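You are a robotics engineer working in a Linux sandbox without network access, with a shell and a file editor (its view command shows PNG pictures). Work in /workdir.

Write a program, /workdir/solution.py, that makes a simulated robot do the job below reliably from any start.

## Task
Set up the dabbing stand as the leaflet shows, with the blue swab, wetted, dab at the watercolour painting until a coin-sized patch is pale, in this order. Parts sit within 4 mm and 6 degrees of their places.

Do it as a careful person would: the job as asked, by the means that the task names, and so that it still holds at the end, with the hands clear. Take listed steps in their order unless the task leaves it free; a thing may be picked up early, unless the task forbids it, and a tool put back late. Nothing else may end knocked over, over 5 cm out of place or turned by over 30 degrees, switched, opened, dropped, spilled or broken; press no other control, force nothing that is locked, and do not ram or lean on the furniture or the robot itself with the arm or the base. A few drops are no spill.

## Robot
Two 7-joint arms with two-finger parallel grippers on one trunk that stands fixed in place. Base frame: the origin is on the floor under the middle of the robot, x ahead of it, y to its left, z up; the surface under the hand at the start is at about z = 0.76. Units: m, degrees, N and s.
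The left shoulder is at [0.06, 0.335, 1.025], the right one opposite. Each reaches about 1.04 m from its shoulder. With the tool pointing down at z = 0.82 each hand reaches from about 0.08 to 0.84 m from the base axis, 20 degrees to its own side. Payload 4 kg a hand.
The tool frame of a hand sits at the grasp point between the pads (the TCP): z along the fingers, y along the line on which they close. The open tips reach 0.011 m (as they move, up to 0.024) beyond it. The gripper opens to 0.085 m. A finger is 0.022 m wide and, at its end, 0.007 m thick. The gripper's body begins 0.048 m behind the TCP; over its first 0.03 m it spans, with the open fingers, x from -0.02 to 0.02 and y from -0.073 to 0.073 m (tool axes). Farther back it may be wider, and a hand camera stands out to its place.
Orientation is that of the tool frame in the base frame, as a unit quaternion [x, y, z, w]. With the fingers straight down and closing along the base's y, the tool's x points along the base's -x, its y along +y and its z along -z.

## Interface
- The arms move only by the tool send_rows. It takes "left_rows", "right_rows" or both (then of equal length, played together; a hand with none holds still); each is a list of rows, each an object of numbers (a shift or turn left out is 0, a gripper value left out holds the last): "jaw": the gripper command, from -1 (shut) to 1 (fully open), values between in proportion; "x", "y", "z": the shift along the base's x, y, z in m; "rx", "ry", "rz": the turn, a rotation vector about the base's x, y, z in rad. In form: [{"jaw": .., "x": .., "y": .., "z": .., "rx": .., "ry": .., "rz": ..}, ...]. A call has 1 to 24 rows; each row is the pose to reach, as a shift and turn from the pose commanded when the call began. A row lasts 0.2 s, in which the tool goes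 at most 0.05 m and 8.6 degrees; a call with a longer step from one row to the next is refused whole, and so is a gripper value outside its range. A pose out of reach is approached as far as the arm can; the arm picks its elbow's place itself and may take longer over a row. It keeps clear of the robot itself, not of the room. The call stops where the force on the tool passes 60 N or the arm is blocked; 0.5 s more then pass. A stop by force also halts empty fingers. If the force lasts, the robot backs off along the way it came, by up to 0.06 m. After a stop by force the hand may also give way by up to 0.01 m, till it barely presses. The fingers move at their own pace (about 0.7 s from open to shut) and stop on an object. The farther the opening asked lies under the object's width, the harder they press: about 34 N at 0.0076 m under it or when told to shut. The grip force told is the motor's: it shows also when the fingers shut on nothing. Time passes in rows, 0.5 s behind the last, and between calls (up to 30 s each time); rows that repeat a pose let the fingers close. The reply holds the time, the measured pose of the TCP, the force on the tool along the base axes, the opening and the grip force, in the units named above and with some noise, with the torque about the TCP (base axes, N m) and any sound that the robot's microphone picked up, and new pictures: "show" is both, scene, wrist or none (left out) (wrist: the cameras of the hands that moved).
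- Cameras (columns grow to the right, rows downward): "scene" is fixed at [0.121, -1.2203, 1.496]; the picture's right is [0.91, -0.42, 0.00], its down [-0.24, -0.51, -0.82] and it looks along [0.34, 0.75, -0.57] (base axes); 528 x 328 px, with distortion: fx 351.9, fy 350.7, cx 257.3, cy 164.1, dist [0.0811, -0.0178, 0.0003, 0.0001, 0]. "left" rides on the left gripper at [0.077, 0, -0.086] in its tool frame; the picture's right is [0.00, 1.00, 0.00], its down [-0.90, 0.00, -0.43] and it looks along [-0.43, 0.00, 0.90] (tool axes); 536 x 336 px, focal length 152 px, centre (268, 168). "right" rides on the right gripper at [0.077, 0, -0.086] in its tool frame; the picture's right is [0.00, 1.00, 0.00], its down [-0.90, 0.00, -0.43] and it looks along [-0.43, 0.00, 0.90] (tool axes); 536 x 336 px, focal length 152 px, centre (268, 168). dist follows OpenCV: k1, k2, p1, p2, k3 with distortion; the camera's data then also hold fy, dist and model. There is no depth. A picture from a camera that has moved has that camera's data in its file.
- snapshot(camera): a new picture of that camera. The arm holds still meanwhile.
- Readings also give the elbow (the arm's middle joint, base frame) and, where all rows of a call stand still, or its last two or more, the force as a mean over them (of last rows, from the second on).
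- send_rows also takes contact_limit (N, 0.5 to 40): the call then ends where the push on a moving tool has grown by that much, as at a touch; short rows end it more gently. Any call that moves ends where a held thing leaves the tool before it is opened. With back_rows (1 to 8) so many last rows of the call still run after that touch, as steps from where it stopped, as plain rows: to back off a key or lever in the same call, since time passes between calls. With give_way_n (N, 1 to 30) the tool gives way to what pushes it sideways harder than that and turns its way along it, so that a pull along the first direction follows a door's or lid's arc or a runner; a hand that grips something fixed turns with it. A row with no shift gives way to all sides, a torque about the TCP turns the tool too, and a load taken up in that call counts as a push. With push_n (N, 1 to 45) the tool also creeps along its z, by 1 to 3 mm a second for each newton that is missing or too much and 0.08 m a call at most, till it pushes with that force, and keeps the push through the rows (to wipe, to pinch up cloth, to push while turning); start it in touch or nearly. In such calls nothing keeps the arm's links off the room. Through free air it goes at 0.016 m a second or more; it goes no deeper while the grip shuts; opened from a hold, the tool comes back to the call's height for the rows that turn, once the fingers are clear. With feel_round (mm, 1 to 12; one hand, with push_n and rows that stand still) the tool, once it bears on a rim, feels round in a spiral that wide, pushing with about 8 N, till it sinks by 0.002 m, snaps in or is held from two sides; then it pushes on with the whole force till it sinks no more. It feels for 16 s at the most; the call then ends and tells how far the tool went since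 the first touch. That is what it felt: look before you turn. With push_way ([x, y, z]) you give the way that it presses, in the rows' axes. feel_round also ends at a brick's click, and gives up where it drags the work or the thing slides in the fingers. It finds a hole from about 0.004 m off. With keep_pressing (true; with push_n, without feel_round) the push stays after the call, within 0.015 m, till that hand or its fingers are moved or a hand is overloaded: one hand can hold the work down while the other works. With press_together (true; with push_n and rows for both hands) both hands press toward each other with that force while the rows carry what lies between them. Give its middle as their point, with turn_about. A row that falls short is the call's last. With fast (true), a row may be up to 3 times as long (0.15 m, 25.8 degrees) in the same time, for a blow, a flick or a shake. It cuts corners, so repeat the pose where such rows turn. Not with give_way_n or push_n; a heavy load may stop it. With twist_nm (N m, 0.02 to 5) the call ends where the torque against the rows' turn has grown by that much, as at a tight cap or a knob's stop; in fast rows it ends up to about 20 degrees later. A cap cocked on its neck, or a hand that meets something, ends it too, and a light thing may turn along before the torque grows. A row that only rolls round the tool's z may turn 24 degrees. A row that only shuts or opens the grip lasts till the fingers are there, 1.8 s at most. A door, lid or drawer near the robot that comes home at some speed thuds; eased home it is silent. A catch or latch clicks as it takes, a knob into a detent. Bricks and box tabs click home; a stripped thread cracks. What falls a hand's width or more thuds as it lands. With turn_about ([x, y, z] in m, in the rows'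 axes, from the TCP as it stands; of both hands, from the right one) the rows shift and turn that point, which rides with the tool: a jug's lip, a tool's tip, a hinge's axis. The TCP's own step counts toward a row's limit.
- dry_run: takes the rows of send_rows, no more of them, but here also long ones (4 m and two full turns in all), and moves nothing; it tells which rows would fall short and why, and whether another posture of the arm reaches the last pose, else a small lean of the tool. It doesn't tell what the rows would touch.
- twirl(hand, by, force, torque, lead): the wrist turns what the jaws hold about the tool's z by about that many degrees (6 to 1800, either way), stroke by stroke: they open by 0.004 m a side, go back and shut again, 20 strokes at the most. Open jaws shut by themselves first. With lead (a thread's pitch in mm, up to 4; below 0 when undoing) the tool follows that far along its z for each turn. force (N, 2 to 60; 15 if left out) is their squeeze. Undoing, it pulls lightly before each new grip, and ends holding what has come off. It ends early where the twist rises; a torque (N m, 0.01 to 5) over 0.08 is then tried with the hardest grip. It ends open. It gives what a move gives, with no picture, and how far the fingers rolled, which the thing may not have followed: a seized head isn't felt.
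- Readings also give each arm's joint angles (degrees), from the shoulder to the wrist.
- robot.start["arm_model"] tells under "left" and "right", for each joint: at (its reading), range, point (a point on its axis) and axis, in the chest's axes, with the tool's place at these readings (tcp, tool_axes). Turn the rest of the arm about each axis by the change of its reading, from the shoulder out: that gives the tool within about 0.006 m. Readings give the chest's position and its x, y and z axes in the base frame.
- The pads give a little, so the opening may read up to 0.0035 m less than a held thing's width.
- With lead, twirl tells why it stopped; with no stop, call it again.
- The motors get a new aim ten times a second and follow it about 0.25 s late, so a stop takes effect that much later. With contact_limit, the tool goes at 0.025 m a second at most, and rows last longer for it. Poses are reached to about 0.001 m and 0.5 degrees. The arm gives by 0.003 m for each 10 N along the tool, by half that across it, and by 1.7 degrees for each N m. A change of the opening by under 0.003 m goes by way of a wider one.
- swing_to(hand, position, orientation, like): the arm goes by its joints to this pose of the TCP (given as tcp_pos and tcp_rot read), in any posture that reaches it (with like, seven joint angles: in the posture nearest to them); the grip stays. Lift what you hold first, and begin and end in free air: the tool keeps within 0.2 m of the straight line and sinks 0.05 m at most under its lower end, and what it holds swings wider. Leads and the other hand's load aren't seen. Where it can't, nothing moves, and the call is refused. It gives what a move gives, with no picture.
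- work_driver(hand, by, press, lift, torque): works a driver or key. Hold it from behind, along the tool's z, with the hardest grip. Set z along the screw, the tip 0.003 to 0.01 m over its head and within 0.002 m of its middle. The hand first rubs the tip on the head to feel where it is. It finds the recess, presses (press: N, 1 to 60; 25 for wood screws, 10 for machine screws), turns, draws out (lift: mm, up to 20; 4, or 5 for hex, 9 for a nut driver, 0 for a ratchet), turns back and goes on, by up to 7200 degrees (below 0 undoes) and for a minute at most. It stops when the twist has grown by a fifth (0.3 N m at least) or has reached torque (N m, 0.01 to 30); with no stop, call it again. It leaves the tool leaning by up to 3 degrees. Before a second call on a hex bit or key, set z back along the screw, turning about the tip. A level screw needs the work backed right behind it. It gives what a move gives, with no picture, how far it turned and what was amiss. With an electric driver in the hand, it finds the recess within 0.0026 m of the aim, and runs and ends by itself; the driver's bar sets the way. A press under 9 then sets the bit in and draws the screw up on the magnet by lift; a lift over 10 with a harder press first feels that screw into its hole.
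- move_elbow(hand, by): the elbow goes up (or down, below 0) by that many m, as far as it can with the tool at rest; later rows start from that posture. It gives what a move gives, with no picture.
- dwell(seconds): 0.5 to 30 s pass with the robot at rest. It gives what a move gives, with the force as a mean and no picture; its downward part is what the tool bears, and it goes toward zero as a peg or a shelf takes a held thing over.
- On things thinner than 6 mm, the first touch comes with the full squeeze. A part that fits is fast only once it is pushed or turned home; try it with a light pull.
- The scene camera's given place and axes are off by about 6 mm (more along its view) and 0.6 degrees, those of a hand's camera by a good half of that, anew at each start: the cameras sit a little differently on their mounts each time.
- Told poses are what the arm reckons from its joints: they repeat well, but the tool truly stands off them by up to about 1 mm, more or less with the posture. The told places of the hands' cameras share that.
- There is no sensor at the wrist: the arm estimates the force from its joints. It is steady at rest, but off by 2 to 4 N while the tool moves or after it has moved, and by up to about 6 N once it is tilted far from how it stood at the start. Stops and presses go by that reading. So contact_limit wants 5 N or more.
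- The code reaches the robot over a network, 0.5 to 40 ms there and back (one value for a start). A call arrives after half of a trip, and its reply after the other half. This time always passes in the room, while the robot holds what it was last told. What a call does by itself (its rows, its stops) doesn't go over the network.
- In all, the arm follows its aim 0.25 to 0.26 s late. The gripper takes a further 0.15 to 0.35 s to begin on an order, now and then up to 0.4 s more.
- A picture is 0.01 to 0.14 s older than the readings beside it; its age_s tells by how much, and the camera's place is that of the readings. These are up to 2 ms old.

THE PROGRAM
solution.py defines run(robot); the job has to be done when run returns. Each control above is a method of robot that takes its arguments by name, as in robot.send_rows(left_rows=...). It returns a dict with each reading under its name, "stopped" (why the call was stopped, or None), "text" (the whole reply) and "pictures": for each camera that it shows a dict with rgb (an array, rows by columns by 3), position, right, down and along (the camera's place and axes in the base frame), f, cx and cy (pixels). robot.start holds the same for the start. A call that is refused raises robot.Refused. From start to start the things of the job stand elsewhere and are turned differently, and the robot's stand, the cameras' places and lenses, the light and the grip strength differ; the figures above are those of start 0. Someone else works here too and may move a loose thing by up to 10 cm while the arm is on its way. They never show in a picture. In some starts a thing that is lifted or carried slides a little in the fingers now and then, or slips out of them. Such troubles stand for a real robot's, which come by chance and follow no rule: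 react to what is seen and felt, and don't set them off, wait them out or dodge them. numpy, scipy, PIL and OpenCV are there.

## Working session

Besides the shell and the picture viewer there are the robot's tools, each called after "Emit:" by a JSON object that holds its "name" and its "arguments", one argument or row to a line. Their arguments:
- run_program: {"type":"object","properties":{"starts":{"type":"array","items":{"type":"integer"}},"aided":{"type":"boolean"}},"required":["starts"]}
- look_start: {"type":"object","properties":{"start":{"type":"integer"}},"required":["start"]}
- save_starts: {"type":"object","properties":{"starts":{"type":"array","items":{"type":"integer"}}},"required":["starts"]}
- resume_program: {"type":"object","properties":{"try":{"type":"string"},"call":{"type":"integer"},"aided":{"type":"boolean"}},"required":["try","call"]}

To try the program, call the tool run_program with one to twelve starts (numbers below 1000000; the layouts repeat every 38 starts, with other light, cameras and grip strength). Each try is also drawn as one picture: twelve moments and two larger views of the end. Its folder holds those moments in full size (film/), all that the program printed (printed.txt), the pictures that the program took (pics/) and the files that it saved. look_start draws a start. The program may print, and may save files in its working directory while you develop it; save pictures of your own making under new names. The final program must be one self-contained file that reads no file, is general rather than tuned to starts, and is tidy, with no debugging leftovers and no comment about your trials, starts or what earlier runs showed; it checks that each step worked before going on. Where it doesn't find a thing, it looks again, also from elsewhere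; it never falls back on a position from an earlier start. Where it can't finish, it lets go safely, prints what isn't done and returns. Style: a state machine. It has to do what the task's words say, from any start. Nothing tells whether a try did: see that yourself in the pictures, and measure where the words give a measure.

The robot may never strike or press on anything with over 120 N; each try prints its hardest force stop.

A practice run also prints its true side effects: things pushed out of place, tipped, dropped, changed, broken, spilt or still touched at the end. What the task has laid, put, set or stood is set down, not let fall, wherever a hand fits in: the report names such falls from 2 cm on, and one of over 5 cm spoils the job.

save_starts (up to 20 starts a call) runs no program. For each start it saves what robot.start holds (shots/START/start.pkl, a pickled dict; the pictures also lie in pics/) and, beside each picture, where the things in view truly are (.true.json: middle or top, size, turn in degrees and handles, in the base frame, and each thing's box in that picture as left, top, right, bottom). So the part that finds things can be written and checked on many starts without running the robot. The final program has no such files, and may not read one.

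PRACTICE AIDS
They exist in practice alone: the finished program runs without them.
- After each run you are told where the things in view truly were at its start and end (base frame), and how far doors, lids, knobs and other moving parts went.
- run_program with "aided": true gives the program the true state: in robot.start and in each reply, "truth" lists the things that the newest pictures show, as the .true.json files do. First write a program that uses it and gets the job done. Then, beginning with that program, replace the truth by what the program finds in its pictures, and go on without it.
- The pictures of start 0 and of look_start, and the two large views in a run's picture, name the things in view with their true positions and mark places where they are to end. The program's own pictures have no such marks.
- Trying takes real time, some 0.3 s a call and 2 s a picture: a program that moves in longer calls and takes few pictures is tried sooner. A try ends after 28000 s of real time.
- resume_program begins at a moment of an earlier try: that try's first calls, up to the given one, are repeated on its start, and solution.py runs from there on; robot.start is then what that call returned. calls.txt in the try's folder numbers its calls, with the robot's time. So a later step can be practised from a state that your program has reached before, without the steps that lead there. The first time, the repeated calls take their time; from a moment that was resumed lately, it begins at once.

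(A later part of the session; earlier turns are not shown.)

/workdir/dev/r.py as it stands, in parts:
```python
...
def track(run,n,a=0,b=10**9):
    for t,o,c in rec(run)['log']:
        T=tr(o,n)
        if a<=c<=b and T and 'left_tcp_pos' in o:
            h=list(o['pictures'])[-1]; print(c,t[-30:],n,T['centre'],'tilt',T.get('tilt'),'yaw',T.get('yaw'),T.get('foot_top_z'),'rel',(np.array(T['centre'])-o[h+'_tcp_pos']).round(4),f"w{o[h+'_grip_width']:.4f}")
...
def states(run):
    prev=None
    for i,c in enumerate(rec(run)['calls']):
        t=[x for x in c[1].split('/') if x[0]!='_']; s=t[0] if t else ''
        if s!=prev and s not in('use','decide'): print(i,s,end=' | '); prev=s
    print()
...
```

Emit:
{"name": "run_program", "arguments": {
  "starts": [1050,1051,1052,1053,1054,1055,1056,1057,1058,1059,1060,1061],
  "aided": true
}}

```text
start 1050: the program ran to its end; ended at 590 s after 301 calls; force stops 0; side effects: none; picture: runs/025_start1050/film.png
truly, at the start (base frame, m): stone dabbing stand middle [0.411, -0.169, 0.772], turned 16.0 degrees; pink blotting block middle [0.317, -0.313, 0.774], turned 155.0 degrees; yellow rinse cup middle [0.333, -0.453, 0.788], turned -30.0 degrees; blue water cup middle [0.397, 0.023, 0.788], turned 150.0 degrees; black swab pot middle [0.33, 0.119, 0.78], turned 37.0 degrees; blue swab middle [0.726, 0.246, 0.803], turned -95.0 degrees; watercolour painting middle [0.679, -0.272, 0.761], its own corners [[0.577, -0.124, 0.76], [0.577, -0.42, 0.76], [0.78, -0.42, 0.76], [0.78, -0.124, 0.76]], 100% lying open; bottom strip of masking tape middle [0.577, -0.206, 0.76], its own corners [[0.565, -0.116, 0.76], [0.565, -0.296, 0.76], [0.589, -0.295, 0.761], [0.588, -0.116, 0.76]], 100%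 lying open; folded paper towel middle [0.593, -0.388, 0.763], its own corners [[0.517, -0.441, 0.761], [0.588, -0.483, 0.761], [0.586, -0.482, 0.761], [0.516, -0.44, 0.761]], 35% lying open; yellow cup board middle [0.369, -0.436, 0.765], turned -79.0 degrees; blue cup board middle [0.437, 0.044, 0.765], turned -95.0 degrees; used cotton swab middle [0.649, -0.161, 0.765], turned -62.0 degrees; pencil sketch of a flower middle [0.655, -0.416, 0.76], its own corners [[0.528, -0.286, 0.76], [0.495, -0.498, 0.76], [0.78, -0.547, 0.76], [0.819, -0.329, 0.76]], 100% lying open; left strip of masking tape middle [0.694, -0.126, 0.761], its own corners [[0.566, -0.114, 0.76], [0.566, -0.139, 0.76], [0.817, -0.136, 0.76], [0.826, -0.113, 0.76]], 100% lying open; paint box lid middle [0.7, 0.111, 0.763], turned to 180.0 degrees (shut 0.0, open 180.0); watercolour paint box middle [0.703, -0.041, 0.767], turned -89.0 degrees
truly, at the end (base frame, m): stone dabbing stand middle [0.411, -0.169, 0.772], turned 16.0 degrees; pink blotting block middle [0.404, -0.144, 0.786], turned -164.0 degrees; yellow rinse cup middle [0.33, -0.192, 0.794], turned 15.0 degrees; blue water cup middle [0.492, -0.145, 0.794], turned 126.0 degrees; black swab pot middle [0.419, -0.195, 0.792], turned -23.0 degrees; watercolour painting middle [0.679, -0.272, 0.761], its own corners [[0.577, -0.124, 0.76], [0.577, -0.42, 0.76], [0.78, -0.42, 0.76], [0.78, -0.124, 0.76]], 100% lying open; yellow cup board middle [0.369, -0.436, 0.765], turned -79.0 degrees; dabbing stand leaflet middle [0.602, -0.755, 0.893], turned -89.0 degrees; painting rag middle [0.597, 0.408, 0.761], its own corners [[0.478, 0.527, 0.761], [0.486, 0.289, 0.761], [0.707, 0.294, 0.761], [0.7, 0.531, 0.761]], 100% lying open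; folded paper towel middle [0.593, -0.388, 0.763], its own corners [[0.517, -0.441, 0.761], [0.588, -0.483, 0.761], [0.586, -0.482, 0.761], [0.516, -0.44, 0.761]], 35% lying open; pencil sketch of a flower middle [0.655, -0.416, 0.76], its own corners [[0.528, -0.286, 0.76], [0.495, -0.498, 0.76], [0.78, -0.547, 0.76], [0.819, -0.329, 0.76]], 100% lying open
truly, parts that move: paint box lid turns from 0 (shut) to 180 (open) degrees: 180 at the start, 180 to 180 on the way, 180 at the end; mister's pump head slides from 0 (shut) to 5 (open) mm: -0 at the start, -0 to -0 on the way, -0 at the end
The pink block sits in its recess.
The black pot sits in its recess.
The yellow cup sits in its recess.
The blue cup sits in its recess.
The pale patch is 27 mm wide; 61% of its colour is gone.
The job is done.

start 1051: the program ran to its end; ended at 624 s after 301 calls; force stops 0; side effects: none; picture: runs/025_start1051/film.png
truly, at the start (base frame, m): stone dabbing stand middle [0.428, -0.207, 0.772], turned -95.0 degrees; pink blotting block middle [0.275, -0.239, 0.774], turned 150.0 degrees; yellow rinse cup middle [0.299, -0.411, 0.788], turned 49.0 degrees; blue water cup middle [0.4, 0.042, 0.788], turned -69.0 degrees; black swab pot middle [0.438, 0.16, 0.78], turned 45.0 degrees; watercolour painting middle [0.679, -0.272, 0.761], its own corners [[0.577, -0.123, 0.76], [0.577, -0.42, 0.76], [0.78, -0.42, 0.76], [0.78, -0.123, 0.76]], 100% lying open; blue cup board middle [0.43, 0.02, 0.765], turned -90.0 degrees; paint box lid middle [0.7, 0.111, 0.763], turned to 180.0 degrees (shut 0.0, open 180.0); round brush no. 6 middle [0.711, 0.02, 0.77], turned -1.0 degrees; stone swab holder middle [0.706, 0.251, 0.772], turned -82.0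 degrees; watercolour paint box middle [0.703, -0.041, 0.767], turned -89.0 degrees; left strip of masking tape middle [0.694, -0.126, 0.761], its own corners [[0.566, -0.114, 0.76], [0.566, -0.139, 0.76], [0.817, -0.136, 0.76], [0.826, -0.113, 0.76]], 100% lying open; used cotton swab middle [0.649, -0.161, 0.765], turned -62.0 degrees; painting rag middle [0.597, 0.408, 0.761], its own corners [[0.478, 0.527, 0.761], [0.486, 0.289, 0.761], [0.707, 0.294, 0.761], [0.7, 0.531, 0.761]], 100% lying open; bottom strip of masking tape middle [0.577, -0.206, 0.76], its own corners [[0.565, -0.115, 0.76], [0.565, -0.296, 0.76], [0.589, -0.295, 0.761], [0.588, -0.115, 0.76]], 100% lying open; yellow cup board middle [0.347, -0.435, 0.765], turned -103.0 degrees
truly, at the end (base frame, m): stone dabbing stand middle [0.428, -0.207, 0.772], turned -95.0 degrees; pink blotting block middle [0.455, -0.21, 0.786], turned 85.0 degrees; yellow rinse cup middle [0.435, -0.123, 0.794], turned 74.0 degrees; blue water cup middle [0.42, -0.292, 0.794], turned -119.0 degrees; black swab pot middle [0.4, -0.205, 0.792], turned 25.0 degrees; watercolour painting middle [0.679, -0.272, 0.761], its own corners [[0.577, -0.123, 0.76], [0.577, -0.42, 0.76], [0.78, -0.42, 0.76], [0.78, -0.123, 0.76]], 100% lying open; yellow cup board middle [0.347, -0.435, 0.765], turned -103.0 degrees; dabbing stand leaflet middle [0.543, -0.758, 0.893], turned -88.0 degrees; painting rag middle [0.597, 0.408, 0.761], its own corners [[0.478, 0.527, 0.761], [0.486, 0.289, 0.761], [0.707, 0.294, 0.761], [0.7, 0.531, 0.761]], 100% lying open; folded paper towel middle [0.593, -0.388, 0.763], its own corners [[0.517, -0.441, 0.761], [0.588, -0.483, 0.761], [0.586, -0.482, 0.761], [0.516, -0.44, 0.761]], 35%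 lying open; pencil sketch of a flower middle [0.656, -0.416, 0.76], its own corners [[0.528, -0.286, 0.76], [0.495, -0.498, 0.76], [0.78, -0.547, 0.76], [0.819, -0.329, 0.76]], 100% lying open
truly, parts that move: paint box lid turns from 0 (shut) to 180 (open) degrees: 180 at the start, 180 to 180 on the way, 180 at the end
The pink block sits in its recess.
The black pot sits in its recess.
The yellow cup sits in its recess.
The blue cup sits in its recess.
The pale patch is 27 mm wide; 63% of its colour is gone.
The job is done.

start 1052: the program ran to its end; ended at 645 s after 307 calls; force stops 0; side effects: none; picture: runs/025_start1052/film.png
truly, at the start (base frame, m): stone dabbing stand middle [0.355, 0.006, 0.772], turned 120.0 degrees; pink blotting block middle [0.319, -0.229, 0.78], turned 88.0 degrees; yellow rinse cup middle [0.42, -0.223, 0.788], turned -98.0 degrees; blue water cup middle [0.43, 0.224, 0.788], turned -155.0 degrees; black swab pot middle [0.447, 0.387, 0.78], turned -55.0 degrees; watercolour painting middle [0.679, -0.072, 0.761], its own corners [[0.577, 0.076, 0.76], [0.577, -0.22, 0.76], [0.78, -0.22, 0.76], [0.78, 0.076, 0.76]], 100% lying open; blue cup board middle [0.435, 0.246, 0.765], turned -96.0 degrees; yellow cup board middle [0.379, -0.217, 0.765], turned -98.0 degrees; bottom strip of masking tape middle [0.577, -0.006, 0.76], its own corners [[0.565, 0.084, 0.76], [0.565, -0.096, 0.76], [0.589, -0.095, 0.761], [0.588, 0.084, 0.76]], 100% lying open; paint box lid middle [0.7, 0.311, 0.763], turned to 180.0 degrees (shut 0.0, open 180.0); stone swab holder middle [0.696, 0.437, 0.772], turned -88.0 degrees; round brush no. 6 middle [0.711, 0.22, 0.77], turned -1.0 degrees; folded paper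 towel middle [0.593, -0.188, 0.763], its own corners [[0.517, -0.241, 0.761], [0.588, -0.283, 0.761], [0.586, -0.282, 0.761], [0.516, -0.24, 0.761]], 35% lying open; watercolour paint box middle [0.703, 0.159, 0.767], turned -89.0 degrees
truly, at the end (base frame, m): stone dabbing stand middle [0.353, 0.006, 0.772], turned 120.0 degrees; pink blotting block middle [0.33, -0.007, 0.786], turned 120.0 degrees; yellow rinse cup middle [0.395, -0.068, 0.794], turned -83.0 degrees; blue water cup middle [0.311, 0.079, 0.794], turned 174.0 degrees; black swab pot middle [0.377, 0.019, 0.792], turned -93.0 degrees; watercolour painting middle [0.679, -0.072, 0.761], its own corners [[0.577, 0.076, 0.76], [0.577, -0.22, 0.76], [0.78, -0.22, 0.76], [0.78, 0.076, 0.76]], 100% lying open; dabbing stand leaflet middle [0.543, -0.56, 0.893], turned -94.0 degrees; painting rag middle [0.597, 0.608, 0.761], its own corners [[0.479, 0.727, 0.761], [0.486, 0.489, 0.761], [0.707, 0.494, 0.761], [0.7, 0.731, 0.761]], 100% lying open; blue cup board middle [0.435, 0.246, 0.765], turned -96.0 degrees; yellow cup board middle [0.379, -0.217, 0.765], turned -98.0 degrees
truly, parts that move: paint box lid turns from 0 (shut) to 180 (open) degrees: 180 at the start, 180 to 180 on the way, 180 at the end
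The pink block sits in its recess.
The black pot sits in its recess.
The yellow cup sits in its recess.
The blue cup sits in its recess.
The pale patch is 27 mm wide; 61% of its colour is gone.
The job is done.

start 1053: the program ran to its end; ended at 619 s after 314 calls; force stops 0; side effects: none; picture: runs/025_start1053/film.png
truly, at the start (base frame, m): stone dabbing stand middle [0.476, -0.195, 0.772], turned -80.0 degrees; pink blotting block middle [0.338, -0.3, 0.774], turned 171.0 degrees; yellow rinse cup middle [0.305, -0.052, 0.782], turned 116.0 degrees; blue water cup middle [0.504, 0.034, 0.788], turned 16.0 degrees; black swab pot middle [0.333, 0.113, 0.78], turned -11.0 degrees; watercolour painting middle [0.729, -0.272, 0.761], its own corners [[0.627, -0.124, 0.76], [0.627, -0.42, 0.76], [0.83, -0.42, 0.76], [0.83, -0.124, 0.76]], 100% lying open; bottom strip of masking tape middle [0.627, -0.206, 0.76], its own corners [[0.615, -0.116, 0.76], [0.615, -0.296, 0.76], [0.639, -0.295, 0.761], [0.638, -0.116, 0.76]], 100% lying open; blue cup board middle [0.48, 0.02, 0.765], turned -90.0 degrees; yellow cup board middle [0.432, -0.425, 0.765], turned -81.0 degrees; folded paper towel middle [0.643, -0.388, 0.763], its own corners [[0.567, -0.441, 0.761], [0.638, -0.484, 0.761], [0.636, -0.482, 0.761], [0.566, -0.44, 0.761]], 35% lying open; pencil sketch of a flower middle [0.705, -0.416, 0.76], its own corners [[0.578, -0.286, 0.76], [0.545, -0.498, 0.76], [0.83, -0.547, 0.76], [0.869, -0.329, 0.76]], 100% lying open; watercolour paint box middle [0.753, -0.041, 0.767], turned -89.0 degrees; paint box lid middle [0.75, 0.111, 0.763], turned to 180.0 degrees (shut 0.0, open 180.0); painting rag middle [0.647, 0.408, 0.761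], its own corners [[0.528, 0.526, 0.761], [0.536, 0.289, 0.761], [0.757, 0.294, 0.761], [0.75, 0.531, 0.761]], 100% lying open; round brush no. 6 middle [0.761, 0.02, 0.77], turned -1.0 degrees
truly, at the end (base frame, m): stone dabbing stand middle [0.476, -0.195, 0.772], turned -80.0 degrees; pink blotting block middle [0.503, -0.19, 0.786], turned 100.0 degrees; yellow rinse cup middle [0.461, -0.111, 0.794], turned 109.0 degrees; blue water cup middle [0.491, -0.279, 0.794], turned -4.0 degrees; black swab pot middle [0.448, -0.2, 0.792], turned -15.0 degrees; watercolour painting middle [0.729, -0.272, 0.761], its own corners [[0.627, -0.124, 0.76], [0.627, -0.42, 0.76], [0.83, -0.42, 0.76], [0.83, -0.124, 0.76]], 100% lying open; yellow cup board middle [0.432, -0.425, 0.765], turned -81.0 degrees; dabbing stand leaflet middle [0.603, -0.762, 0.893], turned -90.0 degrees; painting rag middle [0.647, 0.408, 0.761], its own corners [[0.528, 0.526, 0.761], [0.536, 0.289, 0.761], [0.757, 0.294, 0.761], [0.75, 0.531, 0.761]], 100% lying open; folded paper towel middle [0.643, -0.388, 0.763], its own corners [[0.567, -0.441, 0.761], [0.638, -0.484, 0.761], [0.636, -0.482, 0.761], [0.566, -0.44, 0.761]], 35% lying open
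truly, parts that move: paint box lid turns from 0 (shut) to 180 (open) degrees: 180 at the start, 180 to 180 on the way, 180 at the end
The pink block sits in its recess.
The black pot sits in its recess.
seat_part: stopped in row 6 (right hand): the held thing left the tool; the commanded pose is now the measured one
The yellow cup has left the fingers.
The yellow cup sits in its recess.
The blue cup sits in its recess.
The pale patch is 27 mm wide; 63% of its colour is gone.
The job is done.

start 1054: the program ran to its end; ended at 614 s after 302 calls; force stops 0; side effects: none; picture: runs/025_start1054/film.png
truly, at the start (base frame, m): stone dabbing stand middle [0.487, -0.16, 0.772], turned -95.0 degrees; pink blotting block middle [0.362, -0.026, 0.774], turned 147.0 degrees; yellow rinse cup middle [0.346, -0.253, 0.782], turned -90.0 degrees; blue water cup middle [0.519, 0.107, 0.788], turned -80.0 degrees; black swab pot middle [0.412, 0.061, 0.786], turned -169.0 degrees; blue swab middle [0.739, 0.292, 0.803], turned -72.0 degrees; watercolour painting middle [0.729, -0.222, 0.761], its own corners [[0.627, -0.074, 0.76], [0.627, -0.37, 0.76], [0.83, -0.37, 0.76], [0.83, -0.074, 0.76]], 100% lying open; bottom strip of masking tape middle [0.627, -0.156, 0.76], its own corners [[0.615, -0.066, 0.76], [0.615, -0.246, 0.76], [0.639, -0.245, 0.761], [0.638, -0.066, 0.76]], 100% lying open; used cotton swab middle [0.699, -0.111, 0.765], turned -62.0 degrees; folded paper towel middle [0.643, -0.338, 0.763], its own corners [[0.567, -0.391, 0.761], [0.638, -0.434, 0.761], [0.636, -0.432, 0.761], [0.566, -0.39, 0.761]], 35% lying open; yellow cup board middle [0.427, -0.386, 0.765], turned -82.0 degrees; left strip of masking tape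 middle [0.744, -0.076, 0.761], its own corners [[0.616, -0.064, 0.76], [0.616, -0.089, 0.76], [0.867, -0.086, 0.76], [0.876, -0.063, 0.76]], 100% lying open; pencil sketch of a flower middle [0.705, -0.366, 0.76], its own corners [[0.578, -0.236, 0.76], [0.545, -0.448, 0.76], [0.83, -0.497, 0.76], [0.869, -0.279, 0.76]], 100% lying open; blue cup board middle [0.478, 0.1, 0.765], turned -80.0 degrees; watercolour paint box middle [0.753, 0.009, 0.767], turned -89.0 degrees; dimpled rinse jar middle [0.885, -0.141, 0.81], turned -78.0 degrees
truly, at the end (base frame, m): stone dabbing stand middle [0.487, -0.16, 0.772], turned -95.0 degrees; pink blotting block middle [0.514, -0.162, 0.786], turned 85.0 degrees; yellow rinse cup middle [0.494, -0.075, 0.794], turned -95.0 degrees; blue water cup middle [0.479, -0.245, 0.794], turned -100.0 degrees; black swab pot middle [0.459, -0.157, 0.792], turned 172.0 degrees; watercolour painting middle [0.729, -0.222, 0.761], its own corners [[0.627, -0.074, 0.76], [0.627, -0.37, 0.76], [0.83, -0.37, 0.76], [0.83, -0.074, 0.76]], 100% lying open; yellow cup board middle [0.427, -0.386, 0.765], turned -82.0 degrees; dabbing stand leaflet middle [0.599, -0.698, 0.893], turned -94.0 degrees; painting rag middle [0.647, 0.458, 0.761], its own corners [[0.528, 0.576, 0.761], [0.536, 0.339, 0.761], [0.757, 0.344, 0.761], [0.75, 0.581, 0.761]], 100% lying open
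truly, parts that move: paint box lid turns from 0 (shut) to 180 (open) degrees: 180 at the start, 180 to 180 on the way, 180 at the end
The pink block sits in its recess.
The black pot sits in its recess.
The yellow cup sits in its recess.
The blue cup sits in its recess.
The pale patch is 26 mm wide; 62% of its colour is gone.
The job is done.

start 1055: the program ran to its end; ended at 654 s after 305 calls; force stops 0; side effects: none; picture: runs/025_start1055/film.png
truly, at the start (base frame, m): stone dabbing stand middle [0.374, -0.019, 0.772], turned 3.0 degrees; pink blotting block middle [0.329, -0.211, 0.774], turned -35.0 degrees; yellow rinse cup middle [0.362, -0.13, 0.782], turned 164.0 degrees; blue water cup middle [0.46, 0.124, 0.788], turned 151.0 degrees; black swab pot middle [0.405, 0.263, 0.78], turned -159.0 degrees; watercolour painting middle [0.679, -0.172, 0.761], its own corners [[0.577, -0.024, 0.76], [0.577, -0.32, 0.76], [0.78, -0.32, 0.76], [0.78, -0.024, 0.76]], 100% lying open; painting rag middle [0.597, 0.508, 0.761], its own corners [[0.479, 0.627, 0.761], [0.486, 0.389, 0.761], [0.707, 0.394, 0.761], [0.7, 0.631, 0.761]], 100% lying open; stone swab holder middle [0.724, 0.342, 0.772], turned -97.0 degrees; bottom strip of masking tape middle [0.577, -0.106, 0.76], its own corners [[0.565, -0.016, 0.76], [0.565, -0.196, 0.76], [0.589, -0.195, 0.761], [0.588, -0.016, 0.76]], 100% lying open; paint box lid middle [0.7, 0.211, 0.763], turned to 180.0 degrees (shut 0.0, open 180.0); used cotton swab middle [0.649, -0.061, 0.765], turned -62.0 degrees; blue cup board middle [0.43, 0.12, 0.765], turned -90.0 degrees; yellow cup board middle [0.395, -0.317, 0.765], turned -90.0 degrees; folded paper towel middle [0.593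, -0.288, 0.763], its own corners [[0.517, -0.341, 0.761], [0.588, -0.383, 0.761], [0.586, -0.382, 0.761], [0.516, -0.34, 0.761]], 35% lying open; right strip of masking tape middle [0.678, -0.176, 0.761], its own corners [[0.578, -0.166, 0.76], [0.578, -0.189, 0.761], [0.778, -0.187, 0.761], [0.779, -0.164, 0.76]], 100% lying open; fine detail brush middle [0.847, 0.449, 0.762], turned 3.0 degrees
truly, at the end (base frame, m): stone dabbing stand middle [0.374, -0.019, 0.772], turned 3.0 degrees; pink blotting block middle [0.372, 0.007, 0.786], turned 3.0 degrees; yellow rinse cup middle [0.288, -0.023, 0.794], turned 151.0 degrees; blue water cup middle [0.459, -0.016, 0.794], turned 153.0 degrees; black swab pot middle [0.376, -0.047, 0.792], turned -127.0 degrees; blue swab middle [0.724, 0.34, 0.803], turned -110.0 degrees; watercolour painting middle [0.679, -0.172, 0.761], its own corners [[0.577, -0.024, 0.76], [0.577, -0.32, 0.76], [0.78, -0.32, 0.76], [0.78, -0.024, 0.76]], 100% lying open; dabbing stand leaflet middle [0.574, -0.654, 0.893], turned -86.0 degrees; yellow cup board middle [0.395, -0.317, 0.765], turned -90.0 degrees; painting rag middle [0.597, 0.508, 0.761], its own corners [[0.479, 0.627, 0.761], [0.486, 0.389, 0.761], [0.707, 0.394, 0.761], [0.7, 0.631, 0.761]], 100% lying open
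truly, parts that move: paint box lid turns from 0 (shut) to 180 (open) degrees: 180 at the start, 180 to 180 on the way, 180 at the end; mister's pump head slides from 0 (shut) to 5 (open) mm: -0 at the start, -0 to -0 on the way, -0 at the end
The pink block sits in its recess.
The black pot sits in its recess.
The yellow cup sits in its recess.
The blue cup sits in its recess.
The pale patch is 27 mm wide; 64% of its colour is gone.
The job is done.

start 1056: the program ran to its end; ended at 616 s after 310 calls; force stops 0; side effects: none; picture: runs/025_start1056/film.png
truly, at the start (base frame, m): stone dabbing stand middle [0.44, -0.159, 0.772], turned -105.0 degrees; pink blotting block middle [0.445, -0.397, 0.78], turned 11.0 degrees; yellow rinse cup middle [0.314, -0.387, 0.785], turned 67.0 degrees; blue water cup middle [0.51, 0.073, 0.788], turned -142.0 degrees; black swab pot middle [0.308, -0.206, 0.78], turned -125.0 degrees; watercolour painting middle [0.729, -0.222, 0.761], its own corners [[0.627, -0.074, 0.76], [0.627, -0.37, 0.76], [0.83, -0.37, 0.76], [0.83, -0.074, 0.76]], 100% lying open; blue cup board middle [0.486, 0.059, 0.765], turned -84.0 degrees; yellow cup board middle [0.437, -0.398, 0.765], turned -102.0 degrees; paint box lid middle [0.75, 0.161, 0.763], turned to 180.0 degrees (shut 0.0, open 180.0); round brush no. 6 middle [0.761, 0.07, 0.77], turned -1.0 degrees; watercolour paint box middle [0.753, 0.009, 0.767], turned -89.0 degrees; folded paper towel middle [0.643, -0.338, 0.763], its own corners [[0.567, -0.391, 0.761], [0.638, -0.434, 0.761], [0.636, -0.432, 0.761], [0.566, -0.39, 0.761]], 35% lying open
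truly, at the end (base frame, m): stone dabbing stand middle [0.44, -0.159, 0.772], turned -105.0 degrees; pink blotting block middle [0.465, -0.166, 0.786], turned 75.0 degrees; yellow rinse cup middle [0.462, -0.078, 0.794], turned 109.0 degrees; blue water cup middle [0.417, -0.241, 0.794], turned -172.0 degrees; black swab pot middle [0.412, -0.152, 0.792], turned -126.0 degrees; watercolour painting middle [0.729, -0.222, 0.761], its own corners [[0.627, -0.074, 0.76], [0.627, -0.37, 0.76], [0.83, -0.37, 0.76], [0.83, -0.074, 0.76]], 100% lying open; yellow cup board middle [0.437, -0.398, 0.765], turned -102.0 degrees; dabbing stand leaflet middle [0.657, -0.709, 0.893], turned -88.0 degrees; painting rag middle [0.647, 0.458, 0.761], its own corners [[0.528, 0.576, 0.761], [0.536, 0.339, 0.761], [0.757, 0.344, 0.761], [0.75, 0.581, 0.761]], 100% lying open
truly, parts that move: paint box lid turns from 0 (shut) to 180 (open) degrees: 180 at the start, 180 to 180 on the way, 180 at the end
The pink block sits in its recess.
The black pot sits in its recess.
The yellow cup sits in its recess.
The blue cup sits in its recess.
The pale patch is 26 mm wide; 59% of its colour is gone.
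The job is done.

start 1057: the program ran to its end; ended at 628 s after 305 calls; force stops 0; side effects: none; picture: runs/025_start1057/film.png
truly, at the start (base frame, m): stone dabbing stand middle [0.38, -0.035, 0.772], turned 169.0 degrees; pink blotting block middle [0.349, -0.188, 0.774], turned 105.0 degrees; yellow rinse cup middle [0.412, -0.498, 0.782], turned 96.0 degrees; blue water cup middle [0.472, 0.135, 0.788], turned -102.0 degrees; black swab pot middle [0.455, 0.215, 0.78], turned 163.0 degrees; blue swab middle [0.717, 0.331, 0.803], turned -70.0 degrees; watercolour painting middle [0.679, -0.172, 0.761], its own corners [[0.577, -0.024, 0.76], [0.577, -0.32, 0.76], [0.78, -0.32, 0.76], [0.78, -0.024, 0.76]], 100% lying open; bottom strip of masking tape middle [0.577, -0.106, 0.76], its own corners [[0.565, -0.016, 0.76], [0.565, -0.196, 0.76], [0.589, -0.195, 0.761], [0.588, -0.016, 0.76]], 100% lying open; folded paper towel middle [0.593, -0.288, 0.763], its own corners [[0.517, -0.341, 0.761], [0.588, -0.383, 0.761], [0.586, -0.382, 0.761], [0.516, -0.34, 0.761]], 35% lying open; blue cup board middle [0.431, 0.144, 0.765], turned -102.0 degrees; yellow cup board middle [0.38, -0.32, 0.765], turned -90.0 degrees; used cotton swab middle [0.649, -0.061, 0.765], turned -62.0 degrees; pencil sketch of a flower middle [0.655, -0.316, 0.76], its own corners [[0.528, -0.186, 0.76], [0.495, -0.398, 0.76], [0.78, -0.447, 0.76], [0.819, -0.229, 0.76]], 100% lying open; paint box lid middle [0.7, 0.211, 0.763], turned to 180.0 degrees (shut 0.0, open 180.0); stone swab holder middle [0.717, 0.331, 0.772], turned -70.0 degrees; round brush no. 6 middle [0.711, 0.12, 0.77], turned -1.0 degrees
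truly, at the end (base frame, m): stone dabbing stand middle [0.38, -0.035, 0.772], turned 169.0 degrees; pink blotting block middle [0.374, -0.063, 0.786], turned 169.0 degrees; yellow rinse cup middle [0.464, -0.052, 0.794], turned 145.0 degrees; blue water cup middle [0.298, -0.019, 0.794], turned -98.0 degrees; black swab pot middle [0.386, -0.007, 0.792], turned -163.0 degrees; watercolour painting middle [0.679, -0.172, 0.761], its own corners [[0.577, -0.024, 0.76], [0.577, -0.32, 0.76], [0.78, -0.32, 0.76], [0.78, -0.024, 0.76]], 100% lying open; dabbing stand leaflet middle [0.563, -0.651, 0.893], turned -92.0 degrees; yellow cup board middle [0.38, -0.32, 0.765], turned -90.0 degrees; painting rag middle [0.597, 0.508, 0.761], its own corners [[0.479, 0.627, 0.761], [0.486, 0.389, 0.761], [0.707, 0.394, 0.761], [0.7, 0.631, 0.761]], 100% lying open
truly, parts that move: paint box lid turns from 0 (shut) to 180 (open) degrees: 180 at the start, 180 to 180 on the way, 180 at the end; mister's pump head slides from 0 (shut) to 5 (open) mm: -0 at the start, -0 to -0 on the way, -0 at the end
The pink block sits in its recess.
The black pot sits in its recess.
The yellow cup sits in its recess.
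The blue cup sits in its recess.
The pale patch is 27 mm wide; 62% of its colour is gone.
The job is done.

start 1058: the program ran to its end; ended at 621 s after 305 calls; force stops 0; side effects: none; picture: runs/025_start1058/film.png
truly, at the start (base frame, m): stone dabbing stand middle [0.411, -0.096, 0.772], turned 120.0 degrees; pink blotting block middle [0.294, -0.341, 0.774], turned -1.0 degrees; yellow rinse cup middle [0.398, -0.418, 0.782], turned -116.0 degrees; blue water cup middle [0.443, 0.159, 0.788], turned -14.0 degrees; black swab pot middle [0.413, 0.271, 0.78], turned 19.0 degrees; watercolour painting middle [0.729, -0.172, 0.761], its own corners [[0.627, -0.023, 0.76], [0.627, -0.32, 0.76], [0.83, -0.32, 0.76], [0.83, -0.023, 0.76]], 100% lying open; blue cup board middle [0.473, 0.159, 0.765], turned -117.0 degrees; yellow cup board middle [0.438, -0.314, 0.765], turned -87.0 degrees; paint box lid middle [0.75, 0.211, 0.763], turned to 180.0 degrees (shut 0.0, open 180.0); stone swab holder middle [0.754, 0.331, 0.772], turned -79.0 degrees; bottom strip of masking tape middle [0.627, -0.106, 0.76], its own corners [[0.615, -0.015, 0.76], [0.615, -0.196, 0.76], [0.639, -0.195, 0.761], [0.638, -0.015, 0.76]], 100% lying open; round brush no. 6 middle [0.761, 0.12, 0.77], turned -1.0 degrees; watercolour paint box middle [0.753, 0.059, 0.767], turned -89.0 degrees; folded paper towel middle [0.643, -0.288, 0.763], its own corners [[0.567, -0.341, 0.761], [0.638, -0.383, 0.761], [0.636, -0.382, 0.761], [0.566, -0.34, 0.761]], 35% lying open; painting rag middle [0.647, 0.508, 0.761], its own corners [[0.528, 0.627, 0.761], [0.536, 0.389, 0.761], [0.757, 0.394, 0.761], [0.75, 0.631, 0.761]], 100% lying open
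truly, at the end (base frame, m): stone dabbing stand middle [0.411, -0.096, 0.772], turned 120.0 degrees; pink blotting block middle [0.387, -0.109, 0.786], turned -60.0 degrees; yellow rinse cup middle [0.453, -0.169, 0.794], turned -85.0 degrees; blue water cup middle [0.369, -0.022, 0.794], turned -29.0 degrees; black swab pot middle [0.435, -0.081, 0.792], turned 4.0 degrees; watercolour painting middle [0.729, -0.172, 0.761], its own corners [[0.627, -0.023, 0.76], [0.627, -0.32, 0.76], [0.83, -0.32, 0.76], [0.83, -0.023, 0.76]], 100% lying open; dabbing stand leaflet middle [0.605, -0.668, 0.893], turned -89.0 degrees; yellow cup board middle [0.438, -0.314, 0.765], turned -87.0 degrees; painting rag middle [0.647, 0.508, 0.761], its own corners [[0.528, 0.627, 0.761], [0.536, 0.389, 0.761], [0.757, 0.394, 0.761], [0.75, 0.631, 0.761]], 100% lying open
truly, parts that move: paint box lid turns from 0 (shut) to 180 (open) degrees: 180 at the start, 180 to 180 on the way, 180 at the end
The pink block sits in its recess.
The black pot sits in its recess.
The yellow cup sits in its recess.
The blue cup sits in its recess.
The pale patch is 27 mm wide; 64% of its colour is gone.
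The job is done.

start 1059: the program ran to its end; ended at 1553 s after 740 calls; force stops 0; side effects: spilled 3 ml or g; something was spilt; picture: runs/025_start1059/film.png
truly, at the start (base frame, m): stone dabbing stand middle [0.405, -0.092, 0.772], turned 176.0 degrees; pink blotting block middle [0.39, -0.211, 0.774], turned -79.0 degrees; yellow rinse cup middle [0.435, -0.424, 0.782], turned 98.0 degrees; blue water cup middle [0.499, 0.094, 0.788], turned -117.0 degrees; black swab pot middle [0.313, 0.049, 0.78], turned -8.0 degrees; blue swab middle [0.735, 0.348, 0.803], turned -96.0 degrees; watercolour painting middle [0.729, -0.172, 0.761], its own corners [[0.627, -0.024, 0.76], [0.627, -0.32, 0.76], [0.83, -0.32, 0.76], [0.83, -0.024, 0.76]], 100% lying open; blue cup board middle [0.475, 0.11, 0.765], turned -89.0 degrees; yellow cup board middle [0.43, -0.32, 0.765], turned -90.0 degrees; folded paper towel middle [0.643, -0.288, 0.763], its own corners [[0.567, -0.341, 0.761], [0.638, -0.384, 0.761], [0.636, -0.382, 0.761], [0.566, -0.34, 0.761]], 35% lying open; bottom strip of masking tape middle [0.627, -0.106, 0.76], its own corners [[0.615, -0.016, 0.76], [0.615, -0.196, 0.76], [0.639, -0.195, 0.761], [0.638, -0.016, 0.76]], 100% lying open; paint box lid middle [0.75, 0.211, 0.763], turned to 180.0 degrees (shut 0.0, open 180.0); pencil sketch of a flower middle [0.705, -0.316, 0.76], its own corners [[0.578, -0.186, 0.76], [0.545, -0.398, 0.76], [0.83, -0.447, 0.76], [0.869, -0.229, 0.76]], 100% lying open; stone swab holder middle [0.735, 0.348, 0.772], turned -96.0 degrees; right strip of masking tape middle [0.728, -0.176, 0.761], its own corners [[0.628, -0.166, 0.76], [0.628, -0.189, 0.761], [0.828, -0.187, 0.761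], [0.829, -0.164, 0.76]], 100% lying open; round brush no. 6 middle [0.761, 0.12, 0.77], turned -1.0 degrees
truly, at the end (base frame, m): stone dabbing stand middle [0.405, -0.092, 0.772], turned 176.0 degrees; pink blotting block middle [0.403, -0.119, 0.786], turned -5.0 degrees; yellow rinse cup middle [0.49, -0.099, 0.794], turned 138.0 degrees; blue water cup middle [0.321, -0.086, 0.794], turned -134.0 degrees; black swab pot middle [0.408, -0.064, 0.792], turned -79.0 degrees; watercolour painting middle [0.729, -0.172, 0.761], its own corners [[0.627, -0.024, 0.76], [0.627, -0.32, 0.76], [0.83, -0.32, 0.76], [0.83, -0.024, 0.76]], 100% lying open; dabbing stand leaflet middle [0.635, -0.665, 0.893], turned -91.0 degrees; yellow cup board middle [0.43, -0.32, 0.765], turned -90.0 degrees; painting rag middle [0.647, 0.508, 0.761], its own corners [[0.529, 0.626, 0.761], [0.536, 0.389, 0.761], [0.757, 0.394, 0.761], [0.75, 0.631, 0.761]], 100% lying open
truly, parts that move: paint box lid turns from 0 (shut) to 180 (open) degrees: 180 at the start, 180 to 180 on the way, 180 at the end
The pink block sits in its recess.
The black pot sits in its recess.
The yellow cup sits in its recess.
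seat_part: stopped in row 3 (left hand): the held thing left the tool; the commanded pose is now the measured one
The blue cup has left the fingers.
seat_part: the blue cup doesn't go into its recess
The blue cup sits in its recess.
wet_swab: stopped in row 16 (left hand): the held thing left the tool; the commanded pose is now the measured one
The swab has left the fingers.
recover_swab: stopped in row 4 (left hand): the held thing left the tool; the commanded pose is now the measured one
The swab has left the fingers.
recover_swab: stopped in row 8 (left hand): the held thing left the tool; the commanded pose is now the measured one
The swab has left the fingers.
stand_swab: the swab can't be brought there
recover_swab: stopped in row 7 (right hand): the held thing left the tool; the commanded pose is now the measured one
The swab has left the fingers.
On the way out: stopped in row 12 (left hand): the held thing left the tool; the commanded pose is now the measured one
stand_swab: the swab is no longer held
The swab has left the fingers.
On the way out: stopped in row 8 (right hand): the held thing left the tool; the commanded pose is now the measured one
stand_swab: the swab is no longer held
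The swab has left the fingers.
recover_swab: stopped in row 8 (left hand): the held thing left the tool; the commanded pose is now the measured one
The swab has left the fingers.
solution.py:1394: RuntimeWarning: divide by zero encountered in divide
  gone = 1 - left / np.median(left[(radius > 0.02) & (radius < 0.026)])
solution.py:1394: RuntimeWarning: invalid value encountered in divide
  gone = 1 - left / np.median(left[(radius > 0.02) & (radius < 0.026)])
The pale patch is 0 mm wide; nan% of its colour is gone.
The pale patch is 0 mm wide; nan% of its colour is gone.
The pale patch is 0 mm wide; nan% of its colour is gone.
The pale patch is 0 mm wide; nan% of its colour is gone.
Not done: no pale patch of a coin's size has been seen.

start 1060: the program ran to its end; ended at 593 s after 304 calls; force stops 0; side effects: none; picture: runs/025_start1060/film.png
truly, at the start (base frame, m): stone dabbing stand middle [0.462, -0.103, 0.772], turned -80.0 degrees; pink blotting block middle [0.5, -0.339, 0.78], turned -118.0 degrees; yellow rinse cup middle [0.339, -0.223, 0.782], turned 167.0 degrees; blue water cup middle [0.458, 0.151, 0.788], turned 5.0 degrees; black swab pot middle [0.339, -0.085, 0.78], turned -139.0 degrees; watercolour painting middle [0.729, -0.172, 0.761], its own corners [[0.627, -0.024, 0.76], [0.627, -0.32, 0.76], [0.83, -0.32, 0.76], [0.83, -0.024, 0.76]], 100% lying open; blue cup board middle [0.453, 0.124, 0.765], turned -73.0 degrees; yellow cup board middle [0.441, -0.321, 0.765], turned -92.0 degrees; folded paper towel middle [0.643, -0.288, 0.763], its own corners [[0.567, -0.341, 0.761], [0.638, -0.384, 0.761], [0.636, -0.382, 0.761], [0.566, -0.34, 0.761]], 35% lying open; paint box lid middle [0.75, 0.211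, 0.763], turned to 180.0 degrees (shut 0.0, open 180.0); round brush no. 6 middle [0.761, 0.12, 0.77], turned -1.0 degrees; watercolour paint box middle [0.753, 0.059, 0.767], turned -89.0 degrees
truly, at the end (base frame, m): stone dabbing stand middle [0.462, -0.103, 0.772], turned -80.0 degrees; pink blotting block middle [0.489, -0.099, 0.786], turned -80.0 degrees; yellow rinse cup middle [0.449, -0.019, 0.794], turned 176.0 degrees; blue water cup middle [0.478, -0.187, 0.794], turned -30.0 degrees; black swab pot middle [0.435, -0.108, 0.792], turned -145.0 degrees; watercolour painting middle [0.729, -0.172, 0.761], its own corners [[0.627, -0.024, 0.76], [0.627, -0.32, 0.76], [0.83, -0.32, 0.76], [0.83, -0.024, 0.76]], 100% lying open; dabbing stand leaflet middle [0.639, -0.649, 0.893], turned -90.0 degrees; yellow cup board middle [0.441, -0.321, 0.765], turned -92.0 degrees; painting rag middle [0.647, 0.508, 0.761], its own corners [[0.529, 0.626, 0.761], [0.536, 0.389, 0.761], [0.757, 0.394, 0.761], [0.75, 0.631, 0.761]], 100% lying open
truly, parts that move: paint box lid turns from 0 (shut) to 180 (open) degrees: 180 at the start, 180 to 180 on the way, 180 at the end
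The pink block sits in its recess.
The black pot sits in its recess.
The yellow cup sits in its recess.
The blue cup sits in its recess.
The pale patch is 26 mm wide; 57% of its colour is gone.
The job is done.

start 1061: the program ran to its end; ended at 606 s after 303 calls; force stops 0; side effects: none; picture: runs/025_start1061/film.png
truly, at the start (base frame, m): stone dabbing stand middle [0.465, -0.039, 0.772], turned 6.0 degrees; pink blotting block middle [0.386, -0.282, 0.78], turned -27.0 degrees; yellow rinse cup middle [0.412, -0.166, 0.782], turned 83.0 degrees; blue water cup middle [0.486, 0.167, 0.788], turned 131.0 degrees; black swab pot middle [0.344, 0.107, 0.78], turned -33.0 degrees; blue swab middle [0.762, 0.404, 0.803], turned -97.0 degrees; watercolour painting middle [0.729, -0.122, 0.761], its own corners [[0.627, 0.027, 0.76], [0.627, -0.27, 0.76], [0.83, -0.27, 0.76], [0.83, 0.027, 0.76]], 100% lying open; yellow cup board middle [0.43, -0.27, 0.765], turned -90.0 degrees; folded paper towel middle [0.643, -0.238, 0.763], its own corners [[0.567, -0.291, 0.761], [0.638, -0.333, 0.761], [0.636, -0.332, 0.761], [0.566, -0.29, 0.761]], 35% lying open; bottom strip of masking tape middle [0.627, -0.056, 0.76], its own corners [[0.615, 0.035, 0.76], [0.615, -0.146, 0.76], [0.639, -0.145, 0.761], [0.638, 0.035, 0.76]], 100% lying open; pencil sketch of a flower middle [0.706, -0.266, 0.76], its own corners [[0.578, -0.136, 0.76], [0.545, -0.348, 0.76], [0.83, -0.397, 0.76], [0.869, -0.179, 0.76]], 100% lying open; blue cup board middle [0.455, 0.153, 0.765], turned -113.0 degrees; paint box lid middle [0.75, 0.261, 0.763], turned to 180.0 degrees (shut 0.0, open 180.0); faceted jar of clean water middle [0.892, -0.136, 0.81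], turned -78.0 degrees; small water mister middle [0.896, -0.253, 0.81], turned -90.0 degrees; round brush no. 6 middle [0.761, 0.17, 0.77], turned -1.0 degrees
truly, at the end (base frame, m): stone dabbing stand middle [0.465, -0.039, 0.772], turned 6.0 degrees; pink blotting block middle [0.462, -0.014, 0.786], turned 5.0 degrees; yellow rinse cup middle [0.381, -0.048, 0.794], turned 89.0 degrees; blue water cup middle [0.55, -0.031, 0.794], turned 122.0 degrees; black swab pot middle [0.468, -0.067, 0.792], turned -102.0 degrees; watercolour painting middle [0.729, -0.122, 0.761], its own corners [[0.627, 0.027, 0.76], [0.627, -0.27, 0.76], [0.83, -0.27, 0.76], [0.83, 0.027, 0.76]], 100% lying open; dabbing stand leaflet middle [0.619, -0.604, 0.893], turned -93.0 degrees; painting rag middle [0.647, 0.558, 0.761], its own corners [[0.528, 0.677, 0.761], [0.536, 0.439, 0.761], [0.757, 0.444, 0.761], [0.75, 0.681, 0.761]], 100% lying open; yellow cup board middle [0.43, -0.27, 0.765], turned -90.0 degrees
truly, parts that move: paint box lid turns from 0 (shut) to 180 (open) degrees: 180 at the start, 180 to 180 on the way, 180 at the end
The pink block sits in its recess.
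The black pot sits in its recess.
The yellow cup sits in its recess.
The blue cup sits in its recess.
The pale patch is 27 mm wide; 64% of its colour is gone.
The job is done.
```

```bash
cd /workdir/dev; python3 - <<'E'
from r import *
states('025_start1059')
track('025_start1059','blue',80,125)
E
python3 r.py 025_start1059 88 125 | grep -v "dry\|withdraw\|fit_rough" | cut -c1-190
```

```text
0  | 1 get_ready | 11 calibrate | 27 pick_part | 38 seat_part | 48 pick_part | 55 seat_part | 65 pick_part | 72 seat_part | 79 pick_part | 90 seat_part | 96 pick_part | 103 seat_part | 121 check_stand | 123 look_for | 125 choose_patch | 129 look_for | 133 swab_in_holder | 134 take_swab | 144 wet_swab | 149 recover_swab | 198 plan_swab_grasp | 202 recover_swab | 213 stand_swab | 228 carry_swab | 230 stand_swab | 241 find_swab | 245 recover_swab | 250 plan_swab_grasp | 254 recover_swab | 266 stand_swab | 274 find_swab | 278 recover_swab | 283 plan_swab_grasp | 287 recover_swab | 299 stand_swab | 307 find_swab | 311 recover_swab | 316 plan_swab_grasp | 320 recover_swab | 332 stand_swab | 340 find_swab | 344 recover_swab | 349 plan_swab_grasp | 353 recover_swab | 363 find_swab | 367 recover_swab | 388 stand_swab | 395 recover_swab | 406 plan_swab_grasp | 408 recover_swab | 420 stand_swab | 425 find_swab | 428 recover_swab | 461 stand_swab | 472 recover_swab | 513 stand_swab | 524 recover_swab | 545 wet_swab | 548 dab | 566 wet_swab | 572 dab | 589 wet_swab | 595 dab | 612 wet_swab | 618 dab | 635 wet_swab | 641 dab | 658 wet_swab | 664 dab | 681 wet_swab | 687 dab | 706 return_swab | 717 check_stand | 719 check_patch | 738 finish | 
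84 _main/_run_code/pick_part/look blue [0.499, 0.094, 0.788] tilt 0 yaw -117.0 [0.766, 0.81] rel [-0.0401 -0.0023 -0.1414] w0.0852
86 _main/_run_code/pick_part/look blue [0.499, 0.094, 0.788] tilt 0 yaw -117.0 [0.766, 0.81] rel [-0.0012 -0.0001 -0.0659] w0.0724
88 run_code/pick_part/close_on/go blue [0.499, 0.094, 0.788] tilt 0 yaw -117.0 [0.766, 0.81] rel [-0.0003  0.0007 -0.0156] w0.0724
89 n_code/pick_part/close_on/grip blue [0.499, 0.094, 0.788] tilt 0 yaw -117.0 [0.766, 0.81] rel [-0.0005  0.0003 -0.0159] w0.0512
91 _main/_run_code/seat_part/look blue [0.507, 0.077, 0.79] tilt 6 yaw -114.0 [0.765, 0.816] rel [ 0.0229 -0.0009 -0.0824] w0.0000
97 _main/_run_code/pick_part/look blue [0.507, 0.077, 0.79] tilt 6 yaw -114.0 [0.765, 0.816] rel [-0.0187 -0.0054 -0.1395] w0.0000
99 _main/_run_code/pick_part/look blue [0.507, 0.077, 0.79] tilt 6 yaw -114.0 [0.765, 0.816] rel [-0.0016 -0.0008 -0.0641] w0.0716
101 run_code/pick_part/close_on/go blue [0.507, 0.077, 0.79] tilt 6 yaw -114.0 [0.765, 0.816] rel [-0.0007 -0.0015 -0.0161] w0.0716
102 n_code/pick_part/close_on/grip blue [0.507, 0.078, 0.792] tilt 0 yaw -114.0 [0.77, 0.814] rel [-0.0004 -0.0003 -0.0145] w0.0508
104 _main/_run_code/seat_part/look blue [0.321, -0.085, 0.858] tilt 1 yaw -133.0 [0.835, 0.88] rel [-0.0006  0.0004 -0.0143] w0.0508
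106 n_code/seat_part/lower_into/go blue [0.316, -0.086, 0.815] tilt 1 yaw -133.0 [0.792, 0.837] rel [-0.0004 -0.0002 -0.0144] w0.0508
108 code/seat_part/lower_into/look blue [0.316, -0.086, 0.806] tilt 1 yaw -133.0 [0.784, 0.828] rel [-0.0008 -0.0002 -0.0147] w0.0508
112 _main/_run_code/seat_part/look blue [0.316, -0.084, 0.855] tilt 0 yaw -134.0 [0.833, 0.878] rel [-0.0012  0.0007 -0.0148] w0.0508
114 n_code/seat_part/lower_into/go blue [0.321, -0.084, 0.812] tilt 0 yaw -134.0 [0.789, 0.834] rel [-0.0004  0.0003 -0.0141] w0.0508
117 _main/_run_code/seat_part/look blue [0.321, -0.086, 0.794] tilt 0 yaw -134.0 [0.772, 0.816] rel [-0.0008  0.0004 -0.0747] w0.0640
122 ain/_run_code/check_stand/look blue [0.321, -0.086, 0.794] tilt 0 yaw -134.0 [0.772, 0.816] rel [-0.1183  0.028  -0.1557] w0.0640
88 171s pick_part/close_on/go l [0.4993 0.0933 0.8036] y15 t0.2 w0.0724 F [ 1. -1.  1.] {'contact_limit': 10}  
      fit close_on blue cup 1 [0.4992 0.0937 0.8101] 0.0 m0.96 v1.00 err [ 0.2313 -0.3308  0.0966] -63.0
89 173s pick_part/close_on/grip l [0.4995 0.0937 0.8039] y15 t0.1 w0.0512 F [ 0. -1. -1.] {'contact_limit': 40}  
90 175s seat_part/go l [0.4997 0.0939 0.8736] y15 t0.1 w0.0452 F [ 1. -0. -1.]   
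91 176s seat_part/look l [0.4841 0.0779 0.8724] y13 t0.4 w0.0000 F [-0. -2. -0.]  3 (left hand): the held thing left the tool; the commanded pose is now the measured one 
92 176s decide l [0.4864 0.0802 0.8716] y14 t0.2 w0.0000 F [1. 0. 0.] {'contact_limit': 40}  
96 182s pick_part/use/go_home l [0.3993 0.2201 1.0996] y0 t0.4 w0.0000 F [0. 0. 0.]   
97 184s pick_part/look l [0.5257 0.0824 0.9295] y4 t0.3 w0.0000 F [-0.  1. -0.]   
99 186s pick_part/look l [0.5086 0.0778 0.8541] y15 t0.3 w0.0716 F [ 0. -0. -0.]   
      fit fit_part blue cup 2 [0.5069 0.0778 0.8131] 0.0 m0.80 v1.00 err [-0.1433  0.831  -2.9433] -66.0
100 187s pick_part/close_on/go l [0.5064 0.0776 0.8392] y15 t0.3 w0.0716 F [0. 0. 2.]   
101 189s pick_part/close_on/go l [0.5077 0.0785 0.8061] y15 t0.3 w0.0716 F [1. 1. 1.] {'contact_limit': 10}  
      fit close_on blue cup 1 [0.5069 0.0776 0.813 ] 0.0 m0.59 v1.00 err [-0.1038  0.5518 -2.9698] -66.0
102 191s pick_part/close_on/grip l [0.5074 0.0783 0.8065] y15 t0.2 w0.0508 F [2. 0. 0.] {'contact_limit': 40}  
103 193s seat_part/go l [0.5073 0.0782 0.8726] y15 t0.2 w0.0508 F [ 1.  1. -2.]   
104 196s seat_part/look l [ 0.3216 -0.0854  0.8723] y-4 t0.3 w0.0508 F [ 1.  1. -1.]   
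      fit fit_stand stand 1 [ 0.4007 -0.0924  0.784 ] 175.4 m0.75 v0.37 err [-4.2597 -0.4116  0.    ] -0.6
105 197s seat_part/lower_into/go l [ 0.3165 -0.0855  0.8596] y-4 t0.2 w0.0508 F [ 1. -0. -0.]   
106 200s seat_part/lower_into/go l [ 0.3164 -0.0858  0.8294] y-4 t0.3 w0.0508 F [ 1. -0.  0.] {'contact_limit': 8}  
107 202s seat_part/lower_into/go l [ 0.3173 -0.086   0.8207] y-4 t0.3 w0.0508 F [-1. -0.  1.] {'contact_limit': 7} 7 (left hand): the force on the tool changed by as much as was asked; the c
108 202s seat_part/lower_into/look l [ 0.3168 -0.0858  0.8207] y-4 t0.3 w0.0508 F [ 1. -1.  0.] {'contact_limit': 40}  
109 210s seat_part/lower_into l [ 0.3128 -0.0964  0.8206] y-5 t0.1 w0.0508 F [ 0. -1.  4.] {'push_n': 10, 'feel_round': 4}  
110 211s decide l [ 0.3128 -0.0964  0.8206] y-5 t0.2 w0.0508 F [ 0. -1.  4.] {'contact_limit': 40}  
111 213s seat_part/go l [ 0.3133 -0.0949  0.8705] y-5 t0.3 w0.0508 F [ 0. -1. -2.]   
112 214s seat_part/look l [ 0.3172 -0.0847  0.8698] y-5 t0.3 w0.0508 F [-0. -1. -1.]   
      fit fit_stand stand 1 [ 0.4052 -0.0929  0.784 ] 175.4 m1.00 v0.34 err [ 0.2279 -0.8937  0.    ] -0.6
113 216s seat_part/lower_into/go l [ 0.3215 -0.0847  0.8565] y-5 t0.3 w0.0508 F [-1. -0. -0.]   
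114 218s seat_part/lower_into/go l [ 0.3214 -0.0843  0.8261] y-5 t0.3 w0.0508 F [-0.  0.  0.] {'contact_limit': 8}  
115 220s seat_part/lower_into/go l [ 0.3213 -0.0865  0.8087] y-5 t0.4 w0.0508 F [-0.  1.  4.] {'contact_limit': 7}  
116 222s seat_part/grip l [ 0.3213 -0.0865  0.8087] y-5 t0.6 w0.0640 F [ 0. -0.  1.] {'contact_limit': 40}  
117 224s seat_part/look l [ 0.3218 -0.0864  0.8687] y-4 t0.3 w0.0640 F [-1.  0. -0.]   
      fit fit_part blue cup 1 [ 0.3209 -0.0869  0.816 ] 175.4 m1.00 v1.00 err [-0.0775 -0.9284 -0.0102] -50.6
121 230s check_stand/use/go_home l [0.4003 0.22   1.1001] y-0 t0.4 w0.0640 F [ 0.  0. -1.]   
122 233s check_stand/look l [ 0.4393 -0.114   0.9497] y-31 t0.1 w0.0640 F [-1. -0.  0.]   
      fit fit_stand stand 1 [ 0.4049 -0.0926  0.784 ] 175.4 m1.00 v0.40 err [-0.0781 -0.5674  0.    ] -0.6
      fit fit_part pink block 1 [ 0.4035 -0.1202  0.8   ] 175.9 m0.97 v1.00 err [ 0.4723 -1.2168  0.0001] 0.9
      fit fit_part black pot 1 [ 0.4081 -0.0642  0.812 ] 175.4 m1.00 v1.00 err [ 0.0811 -0.1571 -0.0036] 74.4
      fit fit_part yellow cup 1 [ 0.4903 -0.0995  0.816 ] 175.4 m1.00 v1.00 err [ 0.2569 -0.5323 -0.0045] 37.4
      fit fit_part blue cup 1 [ 0.3207 -0.0865  0.816 ] 175.4 m0.80 v1.00 err [-0.3392 -0.5006 -0.0059] -50.6
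125 241s choose_patch/look_for/use/go_home r [ 0.4007 -0.2203  1.0996] y-0 t0.3 w0.0648 F [-3.  0.  2.]   
```

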